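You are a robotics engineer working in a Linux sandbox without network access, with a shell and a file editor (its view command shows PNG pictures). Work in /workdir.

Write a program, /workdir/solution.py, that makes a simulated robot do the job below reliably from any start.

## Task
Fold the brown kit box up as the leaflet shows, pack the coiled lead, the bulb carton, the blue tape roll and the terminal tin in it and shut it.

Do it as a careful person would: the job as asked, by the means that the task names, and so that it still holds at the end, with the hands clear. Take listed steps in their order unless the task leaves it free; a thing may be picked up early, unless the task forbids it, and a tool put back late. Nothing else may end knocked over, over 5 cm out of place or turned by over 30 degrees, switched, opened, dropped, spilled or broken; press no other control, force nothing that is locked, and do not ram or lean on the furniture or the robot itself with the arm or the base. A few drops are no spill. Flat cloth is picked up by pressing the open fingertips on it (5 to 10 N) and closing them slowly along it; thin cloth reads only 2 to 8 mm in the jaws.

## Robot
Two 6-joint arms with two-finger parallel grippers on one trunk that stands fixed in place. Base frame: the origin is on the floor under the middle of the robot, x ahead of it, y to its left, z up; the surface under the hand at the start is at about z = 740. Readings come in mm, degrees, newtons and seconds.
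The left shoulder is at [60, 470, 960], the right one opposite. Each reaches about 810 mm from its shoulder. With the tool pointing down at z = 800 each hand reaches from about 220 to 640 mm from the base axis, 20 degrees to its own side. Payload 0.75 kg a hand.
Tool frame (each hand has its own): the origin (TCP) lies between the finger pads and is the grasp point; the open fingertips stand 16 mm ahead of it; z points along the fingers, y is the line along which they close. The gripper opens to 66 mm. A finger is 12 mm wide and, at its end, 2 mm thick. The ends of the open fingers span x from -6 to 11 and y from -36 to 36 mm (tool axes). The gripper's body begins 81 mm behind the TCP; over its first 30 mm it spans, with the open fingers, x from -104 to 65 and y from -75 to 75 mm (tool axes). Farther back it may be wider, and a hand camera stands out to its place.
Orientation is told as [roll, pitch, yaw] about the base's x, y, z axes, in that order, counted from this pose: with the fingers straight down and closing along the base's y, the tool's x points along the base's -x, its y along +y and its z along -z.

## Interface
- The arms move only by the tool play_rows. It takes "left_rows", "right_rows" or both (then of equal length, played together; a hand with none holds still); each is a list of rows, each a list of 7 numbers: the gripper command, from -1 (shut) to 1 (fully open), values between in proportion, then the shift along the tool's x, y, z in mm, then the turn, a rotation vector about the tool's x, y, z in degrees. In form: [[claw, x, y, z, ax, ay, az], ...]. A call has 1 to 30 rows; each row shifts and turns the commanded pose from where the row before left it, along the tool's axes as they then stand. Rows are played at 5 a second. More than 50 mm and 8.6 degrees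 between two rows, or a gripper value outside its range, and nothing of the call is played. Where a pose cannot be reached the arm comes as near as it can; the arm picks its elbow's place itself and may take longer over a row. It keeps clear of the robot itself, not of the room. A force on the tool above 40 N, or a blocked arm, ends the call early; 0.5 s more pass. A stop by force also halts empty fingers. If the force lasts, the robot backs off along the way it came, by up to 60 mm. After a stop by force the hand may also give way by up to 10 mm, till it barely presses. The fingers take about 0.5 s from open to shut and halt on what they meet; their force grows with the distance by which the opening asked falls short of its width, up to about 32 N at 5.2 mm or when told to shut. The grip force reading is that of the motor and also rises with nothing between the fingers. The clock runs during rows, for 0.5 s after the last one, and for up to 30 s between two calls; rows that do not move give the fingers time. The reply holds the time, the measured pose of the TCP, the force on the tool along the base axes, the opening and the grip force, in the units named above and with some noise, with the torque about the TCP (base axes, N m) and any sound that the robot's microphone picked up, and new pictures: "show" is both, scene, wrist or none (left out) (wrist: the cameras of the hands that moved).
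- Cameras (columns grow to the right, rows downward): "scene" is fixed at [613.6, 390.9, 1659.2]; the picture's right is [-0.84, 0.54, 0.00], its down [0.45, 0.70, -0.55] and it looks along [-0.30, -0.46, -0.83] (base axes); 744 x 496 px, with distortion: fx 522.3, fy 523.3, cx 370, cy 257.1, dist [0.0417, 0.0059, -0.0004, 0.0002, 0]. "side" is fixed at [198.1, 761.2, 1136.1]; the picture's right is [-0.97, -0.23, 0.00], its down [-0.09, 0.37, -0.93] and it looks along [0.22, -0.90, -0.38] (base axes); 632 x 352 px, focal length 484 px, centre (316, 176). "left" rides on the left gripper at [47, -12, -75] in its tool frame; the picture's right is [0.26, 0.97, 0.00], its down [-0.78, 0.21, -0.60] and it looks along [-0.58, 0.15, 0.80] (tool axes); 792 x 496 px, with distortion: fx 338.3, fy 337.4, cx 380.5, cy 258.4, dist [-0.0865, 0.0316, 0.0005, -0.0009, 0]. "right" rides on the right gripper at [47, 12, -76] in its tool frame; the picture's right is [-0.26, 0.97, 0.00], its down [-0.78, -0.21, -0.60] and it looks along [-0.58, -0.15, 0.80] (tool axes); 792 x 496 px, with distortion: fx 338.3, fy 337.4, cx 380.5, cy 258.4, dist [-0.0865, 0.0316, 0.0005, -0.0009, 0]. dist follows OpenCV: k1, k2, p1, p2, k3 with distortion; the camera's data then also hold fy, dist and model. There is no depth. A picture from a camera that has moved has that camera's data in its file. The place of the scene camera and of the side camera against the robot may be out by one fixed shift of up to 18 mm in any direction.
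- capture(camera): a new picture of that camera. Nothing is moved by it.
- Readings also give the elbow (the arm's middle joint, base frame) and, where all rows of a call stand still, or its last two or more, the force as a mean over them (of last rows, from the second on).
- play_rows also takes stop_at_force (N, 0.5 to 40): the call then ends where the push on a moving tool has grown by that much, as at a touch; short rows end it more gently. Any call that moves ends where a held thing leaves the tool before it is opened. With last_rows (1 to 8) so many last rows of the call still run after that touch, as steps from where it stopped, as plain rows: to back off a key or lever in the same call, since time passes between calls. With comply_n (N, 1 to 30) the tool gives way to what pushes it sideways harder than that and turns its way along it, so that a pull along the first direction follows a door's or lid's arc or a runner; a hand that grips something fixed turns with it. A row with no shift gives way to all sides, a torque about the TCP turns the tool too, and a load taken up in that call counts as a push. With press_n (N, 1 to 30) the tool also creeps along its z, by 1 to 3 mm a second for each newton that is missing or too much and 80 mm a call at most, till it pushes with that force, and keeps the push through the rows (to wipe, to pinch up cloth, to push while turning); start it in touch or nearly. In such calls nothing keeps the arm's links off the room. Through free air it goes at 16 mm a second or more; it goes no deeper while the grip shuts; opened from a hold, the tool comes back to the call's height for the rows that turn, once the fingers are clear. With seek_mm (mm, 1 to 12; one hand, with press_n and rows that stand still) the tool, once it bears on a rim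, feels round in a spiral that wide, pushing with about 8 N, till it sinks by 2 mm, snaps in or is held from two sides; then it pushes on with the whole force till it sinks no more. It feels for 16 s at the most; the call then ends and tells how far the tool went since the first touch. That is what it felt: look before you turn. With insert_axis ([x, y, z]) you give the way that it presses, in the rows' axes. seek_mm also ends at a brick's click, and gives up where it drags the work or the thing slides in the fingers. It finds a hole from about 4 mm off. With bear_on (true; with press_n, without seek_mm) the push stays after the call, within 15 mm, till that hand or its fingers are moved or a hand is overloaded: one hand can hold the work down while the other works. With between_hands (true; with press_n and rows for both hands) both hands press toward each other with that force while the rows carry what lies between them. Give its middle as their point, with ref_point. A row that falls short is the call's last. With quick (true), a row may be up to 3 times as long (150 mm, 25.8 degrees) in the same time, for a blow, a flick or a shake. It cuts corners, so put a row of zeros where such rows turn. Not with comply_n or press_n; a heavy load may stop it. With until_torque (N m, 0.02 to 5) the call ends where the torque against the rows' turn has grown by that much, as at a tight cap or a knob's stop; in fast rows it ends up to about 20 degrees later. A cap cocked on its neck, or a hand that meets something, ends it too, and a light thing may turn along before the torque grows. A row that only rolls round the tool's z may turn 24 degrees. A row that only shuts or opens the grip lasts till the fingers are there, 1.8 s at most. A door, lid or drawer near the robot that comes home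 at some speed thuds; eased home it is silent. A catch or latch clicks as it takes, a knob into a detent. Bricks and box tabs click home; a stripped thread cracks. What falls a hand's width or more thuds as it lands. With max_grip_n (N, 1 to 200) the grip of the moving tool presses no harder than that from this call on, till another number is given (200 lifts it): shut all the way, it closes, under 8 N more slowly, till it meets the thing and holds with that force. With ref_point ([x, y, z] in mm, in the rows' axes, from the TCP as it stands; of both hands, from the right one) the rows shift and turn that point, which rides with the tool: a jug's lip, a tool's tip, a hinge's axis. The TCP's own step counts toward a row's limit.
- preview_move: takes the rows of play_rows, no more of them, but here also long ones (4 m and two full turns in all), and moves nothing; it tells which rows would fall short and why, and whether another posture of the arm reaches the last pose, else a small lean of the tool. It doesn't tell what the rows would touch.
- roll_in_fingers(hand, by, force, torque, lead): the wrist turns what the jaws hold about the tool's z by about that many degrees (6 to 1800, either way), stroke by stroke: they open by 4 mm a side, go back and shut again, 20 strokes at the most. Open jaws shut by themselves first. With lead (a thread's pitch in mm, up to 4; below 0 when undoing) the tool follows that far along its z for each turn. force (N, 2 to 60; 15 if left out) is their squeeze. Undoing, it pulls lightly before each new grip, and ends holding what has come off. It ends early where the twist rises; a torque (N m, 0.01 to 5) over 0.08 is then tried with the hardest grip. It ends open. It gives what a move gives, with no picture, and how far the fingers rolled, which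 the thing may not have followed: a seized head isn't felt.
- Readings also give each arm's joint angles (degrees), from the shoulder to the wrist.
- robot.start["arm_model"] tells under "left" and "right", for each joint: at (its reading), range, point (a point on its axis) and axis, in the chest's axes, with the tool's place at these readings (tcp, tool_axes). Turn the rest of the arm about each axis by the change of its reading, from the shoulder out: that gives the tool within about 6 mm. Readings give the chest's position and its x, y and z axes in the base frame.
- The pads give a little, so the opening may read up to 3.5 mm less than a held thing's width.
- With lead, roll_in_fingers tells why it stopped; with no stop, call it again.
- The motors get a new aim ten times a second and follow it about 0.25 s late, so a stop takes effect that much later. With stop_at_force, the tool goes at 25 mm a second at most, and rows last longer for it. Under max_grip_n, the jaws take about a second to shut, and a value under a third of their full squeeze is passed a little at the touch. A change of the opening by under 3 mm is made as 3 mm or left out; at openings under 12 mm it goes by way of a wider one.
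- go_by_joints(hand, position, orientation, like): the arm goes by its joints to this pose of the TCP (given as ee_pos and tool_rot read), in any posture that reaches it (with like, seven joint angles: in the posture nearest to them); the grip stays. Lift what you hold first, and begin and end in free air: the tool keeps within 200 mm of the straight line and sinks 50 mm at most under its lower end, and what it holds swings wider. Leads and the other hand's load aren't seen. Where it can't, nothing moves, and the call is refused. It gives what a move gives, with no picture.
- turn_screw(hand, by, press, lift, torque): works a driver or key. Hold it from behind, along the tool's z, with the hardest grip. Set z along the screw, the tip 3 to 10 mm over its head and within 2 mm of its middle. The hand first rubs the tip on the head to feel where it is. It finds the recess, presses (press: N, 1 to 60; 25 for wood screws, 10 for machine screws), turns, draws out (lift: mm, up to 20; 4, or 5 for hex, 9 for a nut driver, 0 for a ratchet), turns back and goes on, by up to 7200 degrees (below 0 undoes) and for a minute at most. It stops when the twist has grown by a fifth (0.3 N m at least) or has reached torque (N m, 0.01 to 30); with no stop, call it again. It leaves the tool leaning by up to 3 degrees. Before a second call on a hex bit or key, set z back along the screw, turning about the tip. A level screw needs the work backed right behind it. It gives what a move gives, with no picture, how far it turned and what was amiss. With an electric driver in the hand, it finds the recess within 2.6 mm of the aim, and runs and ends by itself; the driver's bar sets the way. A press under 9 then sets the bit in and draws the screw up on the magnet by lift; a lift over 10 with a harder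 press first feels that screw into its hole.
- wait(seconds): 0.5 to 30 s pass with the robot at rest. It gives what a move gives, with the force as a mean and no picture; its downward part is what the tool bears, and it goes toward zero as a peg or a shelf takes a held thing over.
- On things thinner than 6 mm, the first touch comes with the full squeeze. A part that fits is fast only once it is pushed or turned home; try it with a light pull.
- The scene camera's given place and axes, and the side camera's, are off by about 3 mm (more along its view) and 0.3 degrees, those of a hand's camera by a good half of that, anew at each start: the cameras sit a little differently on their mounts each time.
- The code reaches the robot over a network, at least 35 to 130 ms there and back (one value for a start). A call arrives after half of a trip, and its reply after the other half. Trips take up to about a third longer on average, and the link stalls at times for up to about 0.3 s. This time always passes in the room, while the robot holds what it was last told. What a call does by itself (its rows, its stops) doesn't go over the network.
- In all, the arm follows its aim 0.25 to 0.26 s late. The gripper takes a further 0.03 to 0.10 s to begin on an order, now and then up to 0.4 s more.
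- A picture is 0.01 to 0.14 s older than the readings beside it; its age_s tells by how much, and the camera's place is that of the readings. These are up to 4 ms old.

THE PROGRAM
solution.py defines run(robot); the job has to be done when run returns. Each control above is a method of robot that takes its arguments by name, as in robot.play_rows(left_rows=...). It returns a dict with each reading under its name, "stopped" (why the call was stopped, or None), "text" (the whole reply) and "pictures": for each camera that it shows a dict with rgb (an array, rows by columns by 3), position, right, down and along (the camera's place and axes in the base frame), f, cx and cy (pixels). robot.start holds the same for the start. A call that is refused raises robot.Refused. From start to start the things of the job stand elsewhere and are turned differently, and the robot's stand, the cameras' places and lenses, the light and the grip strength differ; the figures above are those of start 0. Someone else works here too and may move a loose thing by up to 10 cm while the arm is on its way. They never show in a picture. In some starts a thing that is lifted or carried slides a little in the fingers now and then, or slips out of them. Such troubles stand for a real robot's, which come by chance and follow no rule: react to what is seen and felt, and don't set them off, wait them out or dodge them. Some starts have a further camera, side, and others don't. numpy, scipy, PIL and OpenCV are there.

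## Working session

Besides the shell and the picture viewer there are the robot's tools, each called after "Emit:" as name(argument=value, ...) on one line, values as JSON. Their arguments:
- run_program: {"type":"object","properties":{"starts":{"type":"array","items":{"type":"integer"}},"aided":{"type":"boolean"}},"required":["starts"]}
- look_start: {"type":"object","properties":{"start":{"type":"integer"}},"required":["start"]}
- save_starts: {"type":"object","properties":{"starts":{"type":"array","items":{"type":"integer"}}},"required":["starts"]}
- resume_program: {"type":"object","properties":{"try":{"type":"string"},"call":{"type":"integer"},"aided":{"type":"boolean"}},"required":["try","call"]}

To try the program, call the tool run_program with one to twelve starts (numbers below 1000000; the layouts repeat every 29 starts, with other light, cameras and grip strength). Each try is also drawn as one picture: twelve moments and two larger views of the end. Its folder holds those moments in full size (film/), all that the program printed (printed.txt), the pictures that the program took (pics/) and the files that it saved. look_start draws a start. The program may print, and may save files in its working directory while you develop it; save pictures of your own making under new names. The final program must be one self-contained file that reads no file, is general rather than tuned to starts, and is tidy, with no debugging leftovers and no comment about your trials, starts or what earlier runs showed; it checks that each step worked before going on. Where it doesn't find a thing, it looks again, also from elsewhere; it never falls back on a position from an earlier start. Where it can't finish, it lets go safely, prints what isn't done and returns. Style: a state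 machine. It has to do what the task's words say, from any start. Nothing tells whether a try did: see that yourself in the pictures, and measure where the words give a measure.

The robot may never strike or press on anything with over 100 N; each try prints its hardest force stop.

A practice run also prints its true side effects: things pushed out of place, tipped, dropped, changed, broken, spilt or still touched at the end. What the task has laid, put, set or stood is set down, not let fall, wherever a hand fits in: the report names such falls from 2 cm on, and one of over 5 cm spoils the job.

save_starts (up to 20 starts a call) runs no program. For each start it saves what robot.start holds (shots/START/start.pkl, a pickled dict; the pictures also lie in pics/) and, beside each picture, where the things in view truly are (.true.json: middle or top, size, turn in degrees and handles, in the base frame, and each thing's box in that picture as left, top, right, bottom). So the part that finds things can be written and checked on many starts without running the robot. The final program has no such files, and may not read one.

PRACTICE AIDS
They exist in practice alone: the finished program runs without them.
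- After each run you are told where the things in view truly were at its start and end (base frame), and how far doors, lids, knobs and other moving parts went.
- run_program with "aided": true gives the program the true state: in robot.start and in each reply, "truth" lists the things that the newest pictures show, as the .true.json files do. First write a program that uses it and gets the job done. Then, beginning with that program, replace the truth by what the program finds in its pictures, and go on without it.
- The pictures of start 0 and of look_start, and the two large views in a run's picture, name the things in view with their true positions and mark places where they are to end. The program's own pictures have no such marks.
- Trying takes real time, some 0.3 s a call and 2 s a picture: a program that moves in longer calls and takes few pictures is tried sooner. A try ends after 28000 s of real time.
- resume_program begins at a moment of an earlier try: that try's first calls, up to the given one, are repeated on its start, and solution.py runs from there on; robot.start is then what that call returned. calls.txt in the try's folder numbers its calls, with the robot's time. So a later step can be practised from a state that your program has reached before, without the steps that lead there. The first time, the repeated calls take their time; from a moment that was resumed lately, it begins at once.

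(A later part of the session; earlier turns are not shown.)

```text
truly, parts that move: brown kit box right back ear turns from 90 (shut) to 0 (open) degrees: 0 at the start, -27.7 to 142 on the way, 89.5 at the end; brown kit box right front ear turns from 90 (shut) to 0 (open) degrees: -0 at the start, -27.7 to 139.7 on the way, 89.6 at the end; brown kit box right side turns from 90 (shut) to 0 (open) degrees: -0 at the start, -10.7 to 148.1 on the way, 89.2 at the end; brown kit box inner wall turns from 90 (shut) to 0 (open) degrees: -0 at the start, -3.8 to 107.9 on the way, 94 at the end; brown kit box back wall turns from 90 (shut) to 0 (open) degrees: -0 at the start, -0.7 to 90 on the way, 88.1 at the end; brown kit box right lid wing turns from 90 (shut) to 0 (open) degrees: 0 at the start, 0 to 152.8 on the way, 91 at the end; brown kit box wall top turns from 90 (shut) to 0 (open) degrees: -0 at the start, -0.5 to 99.8 on the way, 86.5 at the end; brown kit box front wall turns from 90 (shut) to 0 (open) degrees: -0 at the start, -1 to 90.5 on the way, 89.5 at the end

start 168: the program ran to its end; ended at 1350 s after 622 calls; force stops 0; side effects: none; picture: runs/083_start168/film.png
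truly, at the start (base frame, mm): brown kit box middle [409.0, 2.0, 741.0], turned 159.0 degrees; coiled lead middle [363.0, 328.0, 750.0], turned 68.0 degrees; brown kit box inside top [409.0, 1.0, 742.0], turned 159.0 degrees; bulb carton middle [501.0, 242.0, 754.0], turned -65.0 degrees; blue tape roll middle [669.0, 251.0, 749.0], turned -18.0 degrees; terminal tin middle [467.0, -440.0, 750.0], turned -131.0 degrees; brown kit box right front ear middle [346.0, 148.0, 741.0], turned to -0.0 degrees (shut 90.0, open 0.0); brown kit box right back ear middle [264.0, -60.0, 741.0], turned to 0.0 degrees (shut 90.0, open 0.0); brown kit box right side middle [304.0, 44.0, 741.0], turned to 0.0 degrees (shut 90.0, open 0.0); brown kit box right lid wing middle [232.0, -168.0, 741.0], turned to 0.0 degrees (shut 90.0, open 0.0); brown kit box front wall middle [450.0, 107.0, 741.0], turned to -0.0 degrees (shut 90.0, open 0.0); brown kit box back wall middle [368.0, -102.0, 741.0], turned to -0.0 degrees (shut 90.0, open 0.0); brown kit box wall top middle [461.0, 134.0, 741.0], turned to -0.0 degrees (shut 90.0, open 0.0); brown kit box inner wall middle [471.0, 160.0, 741.0], turned to -0.0 degrees (shut 90.0, open 0.0); brown kit box lid middle [329.0, -202.0, 741.0], turned to 0.0 degrees (shut 90.0, open 0.0); brown kit box left back ear middle [473.0, -142.0, 741.0], turned to 0.0 degrees (shut 90.0, open 0.0)
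truly, at the end (base frame, mm): brown kit box middle [377.0, 1.0, 741.0], turned 180.0 degrees; coiled lead middle [408.0, 30.0, 753.0], turned 4.0 degrees; brown kit box inside top [377.0, -1.0, 742.0], turned 180.0 degrees; bulb carton middle [340.0, 27.0, 756.0], turned -90.0 degrees; blue tape roll middle [407.0, -35.0, 752.0], turned -89.0 degrees; terminal tin middle [346.0, -36.0, 753.0], turned 135.0 degrees; brown kit box wall top middle [377.0, 84.0, 794.0], turned to 83.9 degrees (shut 90.0, open 0.0); brown kit box lid flap middle [377.0, 76.0, 773.0], turned to 87.9 degrees (shut 90.0, open 0.0); brown kit box front wall middle [377.0, 86.0, 768.0], turned to 89.5 degrees (shut 90.0, open 0.0); brown kit box right front ear middle [320.0, 84.0, 768.0], turned to 89.6 degrees (shut 90.0, open 0.0); brown kit box inner wall middle [377.0, 80.0, 768.0], turned to 95.3 degrees (shut 90.0, open 0.0); brown kit box left front ear middle [434.0, 83.0, 767.0], turned to 89.6 degrees (shut 90.0, open 0.0); brown kit box back wall middle [377.0, -86.0, 768.0], turned to 87.6 degrees (shut 90.0, open 0.0); brown kit box lid middle [377.0, -6.0, 794.0], turned to 91.8 degrees (shut 90.0, open 0.0); brown kit box right back ear middle [319.0, -82.0, 768.0], turned to 89.5 degrees (shut 90.0, open 0.0); brown kit box right lid wing middle [295.0, -2.0, 774.0], turned to 90.5 degrees (shut 90.0, open 0.0)
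truly, parts that move: brown kit box right front ear turns from 90 (shut) to 0 (open) degrees: -0 at the start, -28.9 to 141 on the way, 89.6 at the end; brown kit box right back ear turns from 90 (shut) to 0 (open) degrees: 0 at the start, -28.8 to 141.9 on the way, 89.5 at the end; brown kit box right side turns from 90 (shut) to 0 (open) degrees: 0 at the start, -12.3 to 148.4 on the way, 89.4 at the end; brown kit box right lid wing turns from 90 (shut) to 0 (open) degrees: 0 at the start, 0 to 152.6 on the way, 90.5 at the end; brown kit box front wall turns from 90 (shut) to 0 (open) degrees: -0 at the start, -0.6 to 90.5 on the way, 89.5 at the end; brown kit box back wall turns from 90 (shut) to 0 (open) degrees: -0 at the start, -0.6 to 89.2 on the way, 87.6 at the end; brown kit box wall top turns from 90 (shut) to 0 (open) degrees: -0 at the start, -0.2 to 97.9 on the way, 83.9 at the end; brown kit box inner wall turns from 90 (shut) to 0 (open) degrees: -0 at the start, -3.3 to 107.7 on the way, 95.3 at the end
pack the bulb carton: the hand missed the bulb carton
pack the bulb carton: the bulb carton has been moved
```

```bash
cd /workdir; ls; wc -l solution.py; md5sum solution.py; ls work | head -50
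```

```text
pics
runs
shots
solution.py
src
start0
work
1684 solution.py
3f9bba77a6cde5c410435d8807bac73b  solution.py
a.png
build.py
cal.pkl
cal2.pkl
cal3.py
d.sh
dev.py
dry.py
e1.py
e10.py
e11.py
e12.py
e13.py
e14.py
e15.py
e16.py
e17.py
e18.py
e19.py
e2.py
e20.py
e21.py
e22.py
e23.py
e24.py
e25.py
e26.py
e27.py
e28.py
e29.py
e3.py
e30.py
e31.py
e32.py
e33.py
e34.py
e35.py
e36.py
e37.py
e38.py
e39.py
e4.py
e40.py
e41.py
e42.py
e43.py
e44.py
e45.py
e46.py
e47.py
```

Emit:
run_program(starts=[169,170,171,172,173])

```text
start 169: the program ran to its end; ended at 1312 s after 623 calls; force stops 0; side effects: none; picture: runs/084_start169/film.png
truly, at the start (base frame, mm): brown kit box middle [432.0, -51.0, 741.0], turned 173.0 degrees; coiled lead middle [551.0, 259.0, 750.0], turned -21.0 degrees; brown kit box inside top [432.0, -53.0, 742.0], turned 173.0 degrees; bulb carton middle [468.0, 216.0, 754.0], turned 120.0 degrees; blue tape roll middle [344.0, 300.0, 749.0], turned -144.0 degrees; terminal tin middle [589.0, -418.0, 750.0], turned -132.0 degrees; brown kit box right back ear middle [307.0, -148.0, 741.0], turned to 0.0 degrees (shut 90.0, open 0.0); brown kit box right side middle [320.0, -37.0, 741.0], turned to -0.0 degrees (shut 90.0, open 0.0); brown kit box back wall middle [418.0, -163.0, 741.0], turned to -0.0 degrees (shut 90.0, open 0.0); brown kit box right lid wing middle [303.0, -260.0, 741.0], turned to 0.0 degrees (shut 90.0, open 0.0); brown kit box lid middle [405.0, -269.0, 741.0], turned to 0.0 degrees (shut 90.0, open 0.0); brown kit box right front ear middle [335.0, 74.0, 741.0], turned to -0.0 degrees (shut 90.0, open 0.0); brown kit box left back ear middle [530.0, -176.0, 741.0], turned to 0.0 degrees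 (shut 90.0, open 0.0); brown kit box front wall middle [446.0, 60.0, 741.0], turned to -0.0 degrees (shut 90.0, open 0.0); brown kit box left side middle [544.0, -65.0, 741.0], turned to -0.0 degrees (shut 90.0, open 0.0); brown kit box wall top middle [450.0, 89.0, 741.0], turned to -0.0 degrees (shut 90.0, open 0.0)
truly, at the end (base frame, mm): brown kit box middle [380.0, -2.0, 741.0], turned -180.0 degrees; coiled lead middle [413.0, 26.0, 753.0], turned -87.0 degrees; brown kit box inside top [380.0, -3.0, 742.0], turned -180.0 degrees; bulb carton middle [342.0, 27.0, 756.0], turned 91.0 degrees; blue tape roll middle [411.0, -40.0, 752.0], turned -18.0 degrees; terminal tin middle [345.0, -43.0, 753.0], turned 134.0 degrees; brown kit box wall top middle [380.0, 81.0, 794.0], turned to 85.0 degrees (shut 90.0, open 0.0); brown kit box lid flap middle [380.0, 74.0, 772.0], turned to 86.1 degrees (shut 90.0, open 0.0); brown kit box front wall middle [380.0, 84.0, 768.0], turned to 89.5 degrees (shut 90.0, open 0.0); brown kit box right front ear middle [323.0, 81.0, 767.0], turned to 89.6 degrees (shut 90.0, open 0.0); brown kit box inner wall middle [380.0, 78.0, 768.0], turned to 95.5 degrees (shut 90.0, open 0.0); brown kit box left front ear middle [437.0, 81.0, 767.0], turned to 89.6 degrees (shut 90.0, open 0.0); brown kit box back wall middle [380.0, -89.0, 768.0], turned to 87.7 degrees (shut 90.0, open 0.0); brown kit box lid middle [380.0, -8.0, 794.0], turned to 92.4 degrees (shut 90.0, open 0.0); brown kit box right back ear middle [323.0, -85.0, 767.0], turned to 89.5 degrees (shut 90.0, open 0.0); brown kit box left back ear middle [438.0, -85.0, 767.0], turned to 89.5 degrees (shut 90.0, open 0.0)
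truly, parts that move: brown kit box right back ear turns from 90 (shut) to 0 (open) degrees: 0 at the start, -54.5 to 146.3 on the way, 89.5 at the end; brown kit box right side turns from 90 (shut) to 0 (open) degrees: -0 at the start, -9 to 154.8 on the way, 90.2 at the end; brown kit box back wall turns from 90 (shut) to 0 (open) degrees: -0 at the start, -0.9 to 90.5 on the way, 87.7 at the end; brown kit box right lid wing turns from 90 (shut) to 0 (open) degrees: 0 at the start, 0 to 148 on the way, 88.1 at the end; brown kit box lid turns from 90 (shut) to 0 (open) degrees: 0 at the start, -0.5 to 92.4 on the way, 92.4 at the end; brown kit box right front ear turns from 90 (shut) to 0 (open) degrees: -0 at the start, -54.6 to 137.5 on the way, 89.6 at the end; brown kit box left back ear turns from 90 (shut) to 0 (open) degrees: 0 at the start, -69.8 to 147.8 on the way, 89.5 at the end; brown kit box front wall turns from 90 (shut) to 0 (open) degrees: -0 at the start, -0.1 to 90.6 on the way, 89.5 at the end

start 170: the program ran to its end; ended at 1343 s after 633 calls; force stops 0; side effects: none; picture: runs/084_start170/film.png
truly, at the start (base frame, mm): brown kit box middle [411.0, 12.0, 741.0], turned -163.0 degrees; coiled lead middle [420.0, 309.0, 750.0], turned -102.0 degrees; brown kit box inside top [411.0, 11.0, 742.0], turned -163.0 degrees; bulb carton middle [659.0, 187.0, 754.0], turned -6.0 degrees; blue tape roll middle [519.0, 298.0, 749.0], turned 34.0 degrees; terminal tin middle [347.0, -386.0, 750.0], turned 18.0 degrees; brown kit box right back ear middle [336.0, -127.0, 741.0], turned to 0.0 degrees (shut 90.0, open 0.0); brown kit box right side middle [303.0, -21.0, 741.0], turned to -0.0 degrees (shut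 90.0, open 0.0); brown kit box back wall middle [444.0, -95.0, 741.0], turned to -0.0 degrees (shut 90.0, open 0.0); brown kit box right lid wing middle [378.0, -231.0, 741.0], turned to 0.0 degrees (shut 90.0, open 0.0); brown kit box inner wall middle [360.0, 174.0, 741.0], turned to -0.0 degrees (shut 90.0, open 0.0); brown kit box wall top middle [369.0, 147.0, 741.0], turned to -0.0 degrees (shut 90.0, open 0.0); brown kit box left front ear middle [485.0, 153.0, 741.0], turned to -0.0 degrees (shut 90.0, open 0.0); brown kit box lid middle [476.0, -197.0, 741.0], turned to 0.0 degrees (shut 90.0, open 0.0); brown kit box front wall middle [377.0, 119.0, 741.0], turned to -0.0 degrees (shut 90.0, open 0.0); brown kit box right front ear middle [270.0, 86.0, 741.0], turned to -0.0 degrees (shut 90.0, open 0.0)
truly, at the end (base frame, mm): brown kit box middle [376.0, 6.0, 741.0], turned -179.0 degrees; coiled lead middle [407.0, 37.0, 753.0], turned -176.0 degrees; bulb carton middle [337.0, 35.0, 756.0], turned -89.0 degrees; blue tape roll middle [409.0, -30.0, 752.0], turned 143.0 degrees; terminal tin middle [342.0, -34.0, 753.0], turned -87.0 degrees; brown kit box wall top middle [375.0, 89.0, 794.0], turned to 86.9 degrees (shut 90.0, open 0.0); brown kit box lid flap middle [375.0, 82.0, 776.0], turned to 87.6 degrees (shut 90.0, open 0.0); brown kit box front wall middle [375.0, 91.0, 768.0], turned to 89.5 degrees (shut 90.0, open 0.0); brown kit box inner wall middle [375.0, 86.0, 768.0], turned to 93.6 degrees (shut 90.0, open 0.0); brown kit box left front ear middle [432.0, 89.0, 768.0], turned to 89.6 degrees (shut 90.0, open 0.0); brown kit box lid middle [376.0, -1.0, 796.0], turned to 90.9 degrees (shut 90.0, open 0.0); brown kit box back wall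 middle [378.0, -81.0, 768.0], turned to 87.6 degrees (shut 90.0, open 0.0); brown kit box right back ear middle [320.0, -78.0, 768.0], turned to 89.5 degrees (shut 90.0, open 0.0); brown kit box right lid wing middle [294.0, 2.0, 775.0], turned to 90.7 degrees (shut 90.0, open 0.0); brown kit box left back ear middle [435.0, -76.0, 768.0], turned to 89.5 degrees (shut 90.0, open 0.0); brown kit box right side middle [290.0, 4.0, 768.0], turned to 89.4 degrees (shut 90.0, open 0.0)
truly, parts that move: brown kit box right back ear turns from 90 (shut) to 0 (open) degrees: 0 at the start, -28.4 to 142.7 on the way, 89.5 at the end; brown kit box right side turns from 90 (shut) to 0 (open) degrees: -0 at the start, -13.8 to 148.4 on the way, 89.4 at the end; brown kit box back wall turns from 90 (shut) to 0 (open) degrees: -0 at the start, -0.5 to 89.6 on the way, 87.6 at the end; brown kit box right lid wing turns from 90 (shut) to 0 (open) degrees: 0 at the start, 0 to 152.6 on the way, 90.7 at the end; brown kit box inner wall turns from 90 (shut) to 0 (open) degrees: -0 at the start, -3.8 to 107.3 on the way, 93.6 at the end; brown kit box wall top turns from 90 (shut) to 0 (open) degrees: -0 at the start, -0.4 to 100.1 on the way, 86.9 at the end; brown kit box left front ear turns from 90 (shut) to 0 (open) degrees: -0 at the start, -40.2 to 141.9 on the way, 89.6 at the end; brown kit box lid turns from 90 (shut) to 0 (open) degrees: 0 at the start, -0.5 to 90.9 on the way, 90.9 at the end
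make room: stopped in row 4 (left hand): the held thing left the tool; the commanded pose is now the measured one

start 171: the program ran to its end; ended at 1288 s after 611 calls; force stops 0; side effects: none; picture: runs/084_start171/film.png
truly, at the start (base frame, mm): brown kit box middle [430.0, -124.0, 741.0], turned -166.0 degrees; coiled lead middle [351.0, 131.0, 750.0], turned -130.0 degrees; brown kit box inside top [430.0, -125.0, 742.0], turned -166.0 degrees; bulb carton middle [347.0, 244.0, 754.0], turned 178.0 degrees; blue tape roll middle [523.0, 167.0, 749.0], turned 29.0 degrees; terminal tin middle [480.0, -555.0, 750.0], turned 143.0 degrees; brown kit box right back ear middle [348.0, -259.0, 741.0], turned to 0.0 degrees (shut 90.0, open 0.0); brown kit box back wall middle [457.0, -233.0, 741.0], turned to -0.0 degrees (shut 90.0, open 0.0); brown kit box right lid wing middle [384.0, -365.0, 741.0], turned to 0.0 degrees (shut 90.0, open 0.0); brown kit box lid middle [483.0, -337.0, 741.0], turned to 0.0 degrees (shut 90.0, open 0.0); brown kit box right side middle [321.0, -151.0, 741.0], turned to -0.0 degrees (shut 90.0, open 0.0); brown kit box left back ear middle [566.0, -205.0, 741.0], turned to 0.0 degrees (shut 90.0, open 0.0); brown kit box inner wall middle [389.0, 41.0, 741.0], turned to -0.0 degrees (shut 90.0, open 0.0); brown kit box wall top middle [396.0, 13.0, 741.0], turned to -0.0 degrees (shut 90.0, open 0.0); brown kit box left lid wing middle [583.0, -316.0, 741.0], turned to 0.0 degrees (shut 90.0, open 0.0); brown kit box lid flap middle [508.0, -437.0, 741.0], turned to 0.0 degrees (shut 90.0, open 0.0)
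truly, at the end (base frame, mm): brown kit box middle [383.0, 2.0, 741.0], turned -180.0 degrees; coiled lead middle [413.0, 28.0, 753.0], turned -165.0 degrees; bulb carton middle [342.0, 31.0, 756.0], turned 90.0 degrees; blue tape roll middle [412.0, -34.0, 752.0], turned 153.0 degrees; terminal tin middle [352.0, -40.0, 753.0], turned 65.0 degrees; brown kit box wall top middle [382.0, 85.0, 794.0], turned to 91.2 degrees (shut 90.0, open 0.0); brown kit box lid flap middle [382.0, 78.0, 773.0], turned to 86.5 degrees (shut 90.0, open 0.0); brown kit box front wall middle [382.0, 88.0, 768.0], turned to 89.5 degrees (shut 90.0, open 0.0); brown kit box right front ear middle [325.0, 85.0, 768.0], turned to 89.6 degrees (shut 90.0, open 0.0); brown kit box inner wall middle [382.0, 82.0, 768.0], turned to 89.2 degrees (shut 90.0, open 0.0); brown kit box left front ear middle [439.0, 85.0, 767.0], turned to 89.6 degrees (shut 90.0, open 0.0); brown kit box lid middle [383.0, -4.0, 794.0], turned to 92.0 degrees (shut 90.0, open 0.0); brown kit box back wall middle [383.0, -85.0, 768.0], turned to 87.6 degrees (shut 90.0, open 0.0); brown kit box right back ear middle [325.0, -81.0, 768.0], turned to 89.5 degrees (shut 90.0, open 0.0); brown kit box right lid wing middle [301.0, -1.0, 774.0], turned to 91.1 degrees (shut 90.0, open 0.0); brown kit box right side middle [296.0, 2.0, 768.0], turned to 89.3 degrees (shut 90.0, open 0.0)
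truly, parts that move: brown kit box right back ear turns from 90 (shut) to 0 (open) degrees: 0 at the start, -40.4 to 141.5 on the way, 89.5 at the end; brown kit box back wall turns from 90 (shut) to 0 (open) degrees: -0 at the start, -0.7 to 89.4 on the way, 87.6 at the end; brown kit box right lid wing turns from 90 (shut) to 0 (open) degrees: 0 at the start, 0 to 153.2 on the way, 91.1 at the end; brown kit box lid turns from 90 (shut) to 0 (open) degrees: 0 at the start, -0.6 to 92 on the way, 92 at the end; brown kit box right side turns from 90 (shut) to 0 (open) degrees: -0 at the start, -11.1 to 151.2 on the way, 89.3 at the end; brown kit box left back ear turns from 90 (shut) to 0 (open) degrees: 0 at the start, -43.5 to 148.3 on the way, 89.5 at the end; brown kit box inner wall turns from 90 (shut) to 0 (open) degrees: -0 at the start, -3.9 to 108.6 on the way, 89.2 at the end; brown kit box wall top turns from 90 (shut) to 0 (open) degrees: -0 at the start, -0.4 to 99.9 on the way, 91.2 at the end

start 172: the program ran to its end; ended at 1274 s after 606 calls; force stops 0; side effects: none; picture: runs/084_start172/film.png
truly, at the start (base frame, mm): brown kit box middle [384.0, -104.0, 741.0], turned 8.0 degrees; coiled lead middle [469.0, 347.0, 750.0], turned -74.0 degrees; brown kit box inside top [383.0, -103.0, 742.0], turned 8.0 degrees; bulb carton middle [470.0, 258.0, 754.0], turned 1.0 degrees; blue tape roll middle [638.0, 272.0, 749.0], turned -9.0 degrees; terminal tin middle [344.0, -518.0, 750.0], turned -129.0 degrees; brown kit box lid flap middle [340.0, 216.0, 741.0], turned to 0.0 degrees (shut 90.0, open 0.0); brown kit box lid middle [354.0, 114.0, 741.0], turned to 0.0 degrees (shut 90.0, open 0.0); brown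 kit box left side middle [272.0, -119.0, 741.0], turned to -0.0 degrees (shut 90.0, open 0.0); brown kit box right lid wing middle [456.0, 131.0, 741.0], turned to 0.0 degrees (shut 90.0, open 0.0); brown kit box left front ear middle [287.0, -230.0, 741.0], turned to -0.0 degrees (shut 90.0, open 0.0); brown kit box front wall middle [399.0, -215.0, 741.0], turned to -0.0 degrees (shut 90.0, open 0.0); brown kit box left lid wing middle [252.0, 103.0, 741.0], turned to 0.0 degrees (shut 90.0, open 0.0); brown kit box left back ear middle [257.0, -9.0, 741.0], turned to 0.0 degrees (shut 90.0, open 0.0); brown kit box wall top middle [403.0, -244.0, 741.0], turned to -0.0 degrees (shut 90.0, open 0.0); brown kit box back wall middle [369.0, 7.0, 741.0], turned to -0.0 degrees (shut 90.0, open 0.0)
truly, at the end (base frame, mm): brown kit box middle [382.0, -4.0, 741.0], turned -1.0 degrees; coiled lead middle [412.0, -35.0, 753.0], turned 32.0 degrees; brown kit box inside top [382.0, -3.0, 742.0], turned -1.0 degrees; bulb carton middle [342.0, -32.0, 756.0], turned 89.0 degrees; blue tape roll middle [413.0, 34.0, 752.0], turned 99.0 degrees; terminal tin middle [348.0, 38.0, 753.0], turned -30.0 degrees; brown kit box wall top middle [381.0, -87.0, 794.0], turned to 86.1 degrees (shut 90.0, open 0.0); brown kit box lid flap middle [381.0, -80.0, 773.0], turned to 86.7 degrees (shut 90.0, open 0.0); brown kit box front wall middle [381.0, -90.0, 768.0], turned to 89.5 degrees (shut 90.0, open 0.0); brown kit box left front ear middle [324.0, -87.0, 768.0], turned to 89.6 degrees (shut 90.0, open 0.0); brown kit box inner wall middle [381.0, -85.0, 768.0], turned to 94.4 degrees (shut 90.0, open 0.0); brown kit box right front ear middle [438.0, -88.0, 767.0], turned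 to 89.6 degrees (shut 90.0, open 0.0); brown kit box lid middle [382.0, 2.0, 794.0], turned to 91.8 degrees (shut 90.0, open 0.0); brown kit box back wall middle [383.0, 82.0, 768.0], turned to 87.7 degrees (shut 90.0, open 0.0); brown kit box left back ear middle [325.0, 79.0, 768.0], turned to 89.5 degrees (shut 90.0, open 0.0); brown kit box left lid wing middle [301.0, -1.0, 774.0], turned to 92.0 degrees (shut 90.0, open 0.0)
truly, parts that move: brown kit box lid flap turns from 90 (shut) to 0 (open) degrees: 0 at the start, 0 to 108.3 on the way, 86.7 at the end; brown kit box lid turns from 90 (shut) to 0 (open) degrees: 0 at the start, -0.7 to 91.8 on the way, 91.8 at the end; brown kit box left side turns from 90 (shut) to 0 (open) degrees: -0 at the start, -6.5 to 148 on the way, 89.2 at the end; brown kit box right lid wing turns from 90 (shut) to 0 (open) degrees: 0 at the start, 0 to 153.5 on the way, 90 at the end; brown kit box left front ear turns from 90 (shut) to 0 (open) degrees: -0 at the start, -27.7 to 140.2 on the way, 89.6 at the end; brown kit box front wall turns from 90 (shut) to 0 (open) degrees: -0 at the start, -0.1 to 90.5 on the way, 89.5 at the end; brown kit box left lid wing turns from 90 (shut) to 0 (open) degrees: 0 at the start, 0 to 154.5 on the way, 92 at the end; brown kit box left back ear turns from 90 (shut) to 0 (open) degrees: 0 at the start, -27.7 to 138.8 on the way, 89.5 at the end

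start 173: the program ran to its end; ended at 1237 s after 549 calls; force stops 1, the hardest at 41 N; side effects: none; picture: runs/084_start173/film.png
truly, at the start (base frame, mm): brown kit box middle [476.0, -33.0, 741.0], turned 178.0 degrees; coiled lead middle [407.0, 233.0, 750.0], turned 59.0 degrees; brown kit box inside top [476.0, -35.0, 742.0], turned 178.0 degrees; bulb carton middle [517.0, 368.0, 754.0], turned -83.0 degrees; blue tape roll middle [528.0, 222.0, 749.0], turned -41.0 degrees; terminal tin middle [602.0, -460.0, 750.0], turned -84.0 degrees; brown kit box inner wall middle [482.0, 137.0, 741.0], turned to -0.0 degrees (shut 90.0, open 0.0); brown kit box wall top middle [481.0, 108.0, 741.0], turned to -0.0 degrees (shut 90.0, open 0.0); brown kit box right front ear middle [368.0, 83.0, 741.0], turned to -0.0 degrees (shut 90.0, open 0.0); brown kit box front wall middle [480.0, 79.0, 741.0], turned to -0.0 degrees (shut 90.0, open 0.0); brown kit box right back ear middle [359.0, -140.0, 741.0], turned to 0.0 degrees (shut 90.0, open 0.0); brown kit box right side middle [363.0, -29.0, 741.0], turned to -0.0 degrees (shut 90.0, open 0.0); brown kit box right lid wing middle [364.0, -252.0, 741.0], turned to 0.0 degrees (shut 90.0, open 0.0); brown kit box back wall middle [471.0, -145.0, 741.0], turned to -0.0 degrees (shut 90.0, open 0.0); brown kit box left front ear middle [592.0, 75.0, 741.0], turned to -0.0 degrees (shut 90.0, open 0.0); brown kit box lid middle [467.0, -252.0, 741.0], turned to 0.0 degrees (shut 90.0, open 0.0)
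truly, at the end (base frame, mm): brown kit box middle [412.0, 5.0, 741.0], turned -178.0 degrees; coiled lead middle [440.0, 35.0, 753.0], turned 6.0 degrees; brown kit box inside top [412.0, 3.0, 742.0], turned -178.0 degrees; bulb carton middle [371.0, 35.0, 756.0], turned -88.0 degrees; blue tape roll middle [444.0, -29.0, 752.0], turned -103.0 degrees; terminal tin middle [384.0, -32.0, 753.0], turned -175.0 degrees; brown kit box wall top middle [409.0, 88.0, 794.0], turned to 83.0 degrees (shut 90.0, open 0.0); brown kit box lid flap middle [409.0, 80.0, 773.0], turned to 87.7 degrees (shut 90.0, open 0.0); brown kit box front wall middle [409.0, 91.0, 768.0], turned to 89.5 degrees (shut 90.0, open 0.0); brown kit box inner wall middle [409.0, 84.0, 769.0], turned to 96.2 degrees (shut 90.0, open 0.0); brown kit box right front ear middle [352.0, 86.0, 767.0], turned to 89.6 degrees (shut 90.0, open 0.0); brown kit box left front ear middle [466.0, 90.0, 767.0], turned to 89.6 degrees (shut 90.0, open 0.0); brown kit box back wall middle [415.0, -82.0, 768.0], turned to 87.6 degrees (shut 90.0, open 0.0); brown kit box lid middle [412.0, -2.0, 794.0], turned to 92.1 degrees (shut 90.0, open 0.0); brown kit box left back ear middle [472.0, -76.0, 767.0], turned to 89.5 degrees (shut 90.0, open 0.0); brown kit box right lid wing middle [330.0, -1.0, 774.0], turned to 91.5 degrees (shut 90.0, open 0.0)
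truly, parts that move: brown kit box inner wall turns from 90 (shut) to 0 (open) degrees: -0 at the start, -3.8 to 106.9 on the way, 96.2 at the end; brown kit box wall top turns from 90 (shut) to 0 (open) degrees: -0 at the start, -0.1 to 93.4 on the way, 83 at the end; brown kit box right front ear turns from 90 (shut) to 0 (open) degrees: -0 at the start, -25.8 to 136.8 on the way, 89.6 at the end; brown kit box front wall turns from 90 (shut) to 0 (open) degrees: -0 at the start, -0.1 to 90.5 on the way, 89.5 at the end; brown kit box right back ear turns from 90 (shut) to 0 (open) degrees: 0 at the start, -25.8 to 142.7 on the way, 89.5 at the end; brown kit box right side turns from 90 (shut) to 0 (open) degrees: -0 at the start, -11.6 to 146.6 on the way, 90.1 at the end; brown kit box right lid wing turns from 90 (shut) to 0 (open) degrees: 0 at the start, 0 to 153.8 on the way, 91.5 at the end; brown kit box back wall turns from 90 (shut) to 0 (open) degrees: -0 at the start, -0.6 to 89.6 on the way, 87.6 at the end
raise the flap: stopped in row 6 (right hand): the force on the tool passed its limit at 41 N (the readings are from after the stop); the commanded pose is now the measured one
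```

```bash
cd /workdir; for s in 169 170 171 172 173; do echo "=== $s"; cat runs/084_start$s/printed.txt | tail -40; done
```

```text
=== 169
=== 170
make room: stopped in row 4 (left hand): the held thing left the tool; the commanded pose is now the measured one
=== 171
=== 172
=== 173
raise the flap: stopped in row 6 (right hand): the force on the tool passed its limit at 41 N (the readings are from after the stop); the commanded pose is now the measured one
```

View /workdir/runs/084_start170/film.png

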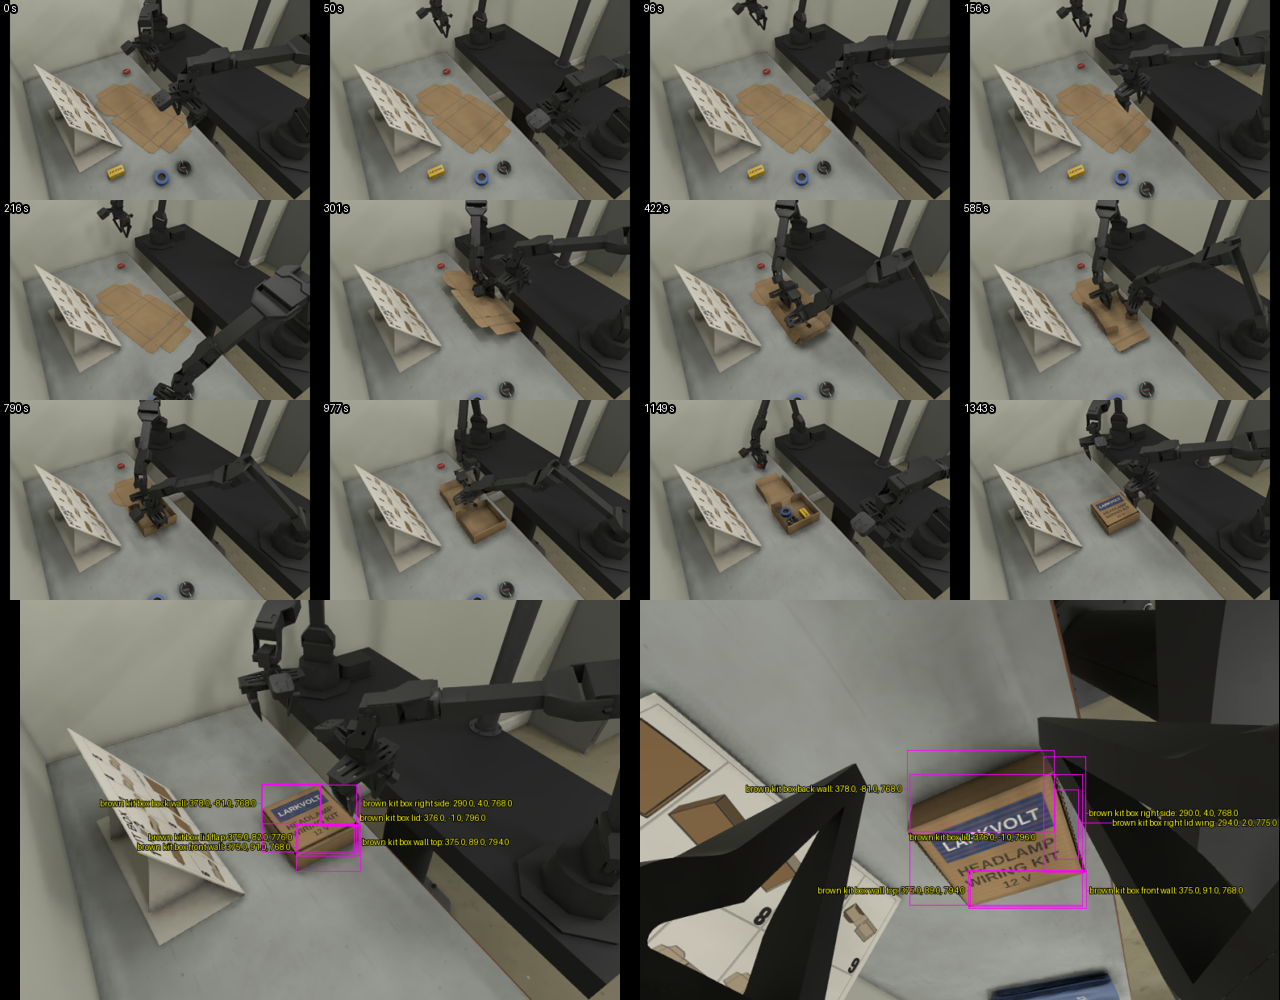

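View /workdir/runs/084_start173/film.png

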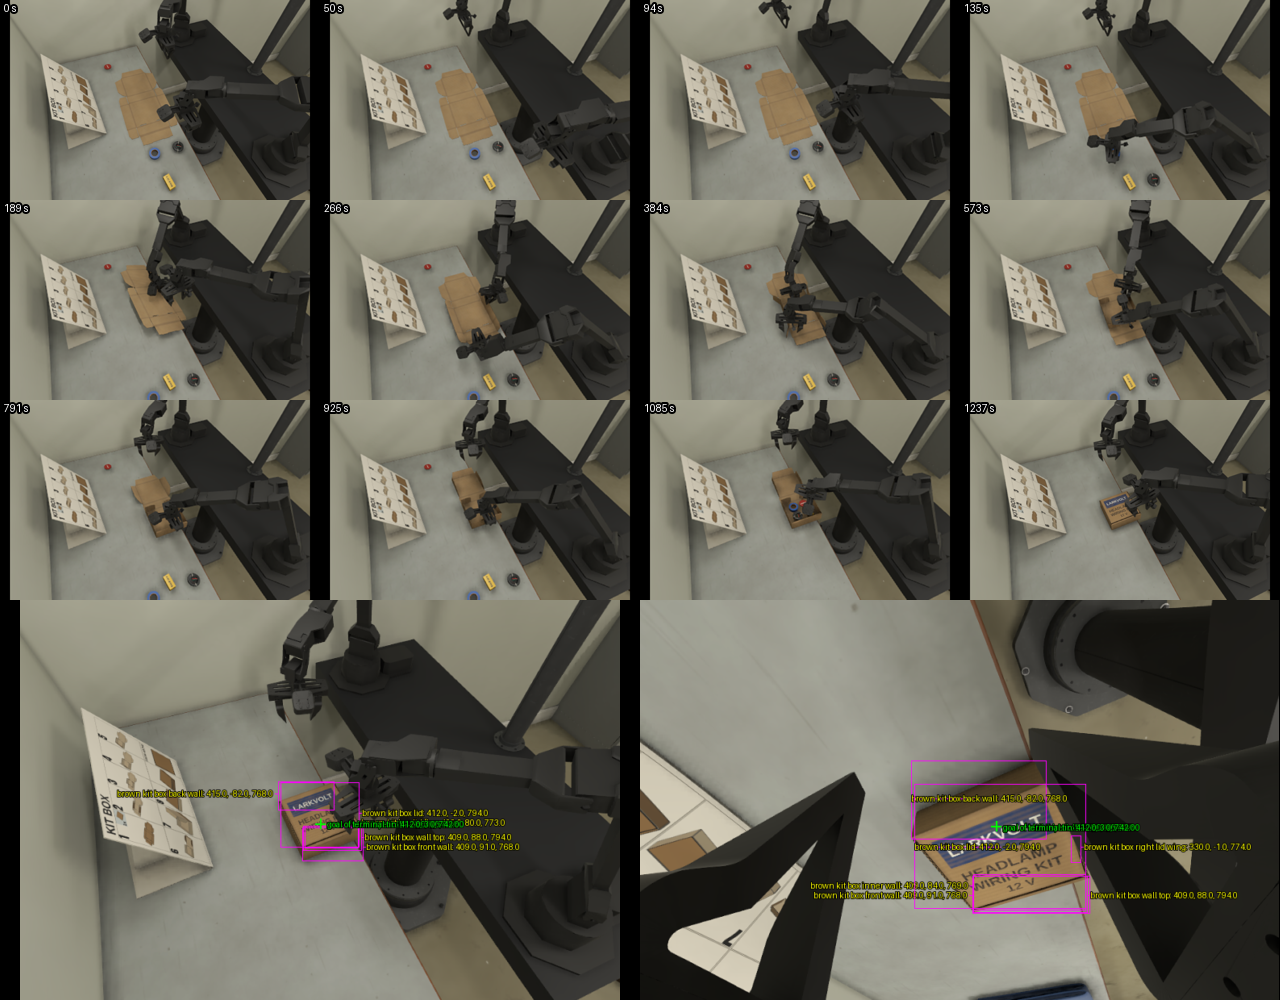

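```bash
cd /workdir; ls runs/084_start173 runs/084_start173/film; ls runs/084_start173/pics | wc -l; grep -n -i "stop" runs/084_start173/calls.txt | head -20; echo; grep -n -i "stop\|left the tool" runs/084_start170/calls.txt | head -20; head -5 runs/084_start173/calls.txt; grep -n "raise the flap" solution.py
```

```text
runs/084_start173:
calls.txt
film
film.png
pics
printed.txt
solution.py

runs/084_start173/film:
00_0s.png
01_50s.png
02_94s.png
03_135s.png
04_189s.png
05_266s.png
06_384s.png
07_573s.png
08_791s.png
09_925s.png
10_1085s.png
11_1237s.png
148

1 4.2 s play_rows
2 4.3 s capture
3 8.9 s play_rows
4 9.0 s capture
5 21.5 s play_rows
1657:    "raise the flap": lambda job: job.raise_panel("flap", job.on_table(380, 60), -20, -70, 120),
```

```bash
cd /workdir; cat work/rs.py; cat work/build.py; ls src; wc -l src/*
```

```text
# settings helper: resume from an unaided try with the state of another run's checkpoint
def rebase(job, robot, hands=HANDS):
    job.rig.note(robot.start if not mirrored_now() else Mirror.reflect(robot.start))
    for h in hands:
        real = OTHER[h] if mirrored_now() else h
        r = SPY.go_by_joints(hand=real, position=list(robot.start[real + "_ee_pos"]), orientation=list(robot.start[real + "_tool_rot"]))
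        job.rig.note(r if not mirrored_now() else Mirror.reflect(r)); a = job.arm[h]; a.restart(); a.trim[:] = 0; a.slack[:] = 0; a.push = 0 * UP; a.gap = min(OPEN, a.width)
def finish(job, state):
    for k in STEPS: STEPS[k] = wrap_step(k, STEPS[k])
    try: work(job, state); log("END", SPY.n, f"{SPY.t:.0f}s", say_angles(SPY.n - 3))
    except SystemExit: pass
"""build.py final | build.py 'PYTHON SETTINGS' [runs/NNN/ck_name.pkl]"""
import sys,glob,base64,pickle
src=''.join(open(f).read() for f in sorted(glob.glob('/workdir/src/[a-y]_*.py')))
if sys.argv[1]!='final':
    st='';call=0
    if len(sys.argv)>2:
        raw=open(sys.argv[2],'rb').read(); st=base64.b64encode(raw).decode(); d=pickle.loads(raw); call=d['call']
        print('resume',sys.argv[2].split('/')[-2],'call',call,d['state'])
    src+=f'\nSTATE={st!r}\nCALL0={call}\n'+open('/workdir/work/dev.py').read()+'\n'+sys.argv[1]+'\n'
compile(src,'solution.py','exec')
open('/workdir/solution.py','w').write(src)
a_core.py
b_box.py
c_vision.py
d_hands.py
u_job.py
  355 src/a_core.py
   44 src/b_box.py
  371 src/c_vision.py
  136 src/d_hands.py
  778 src/u_job.py
 1684 total
```

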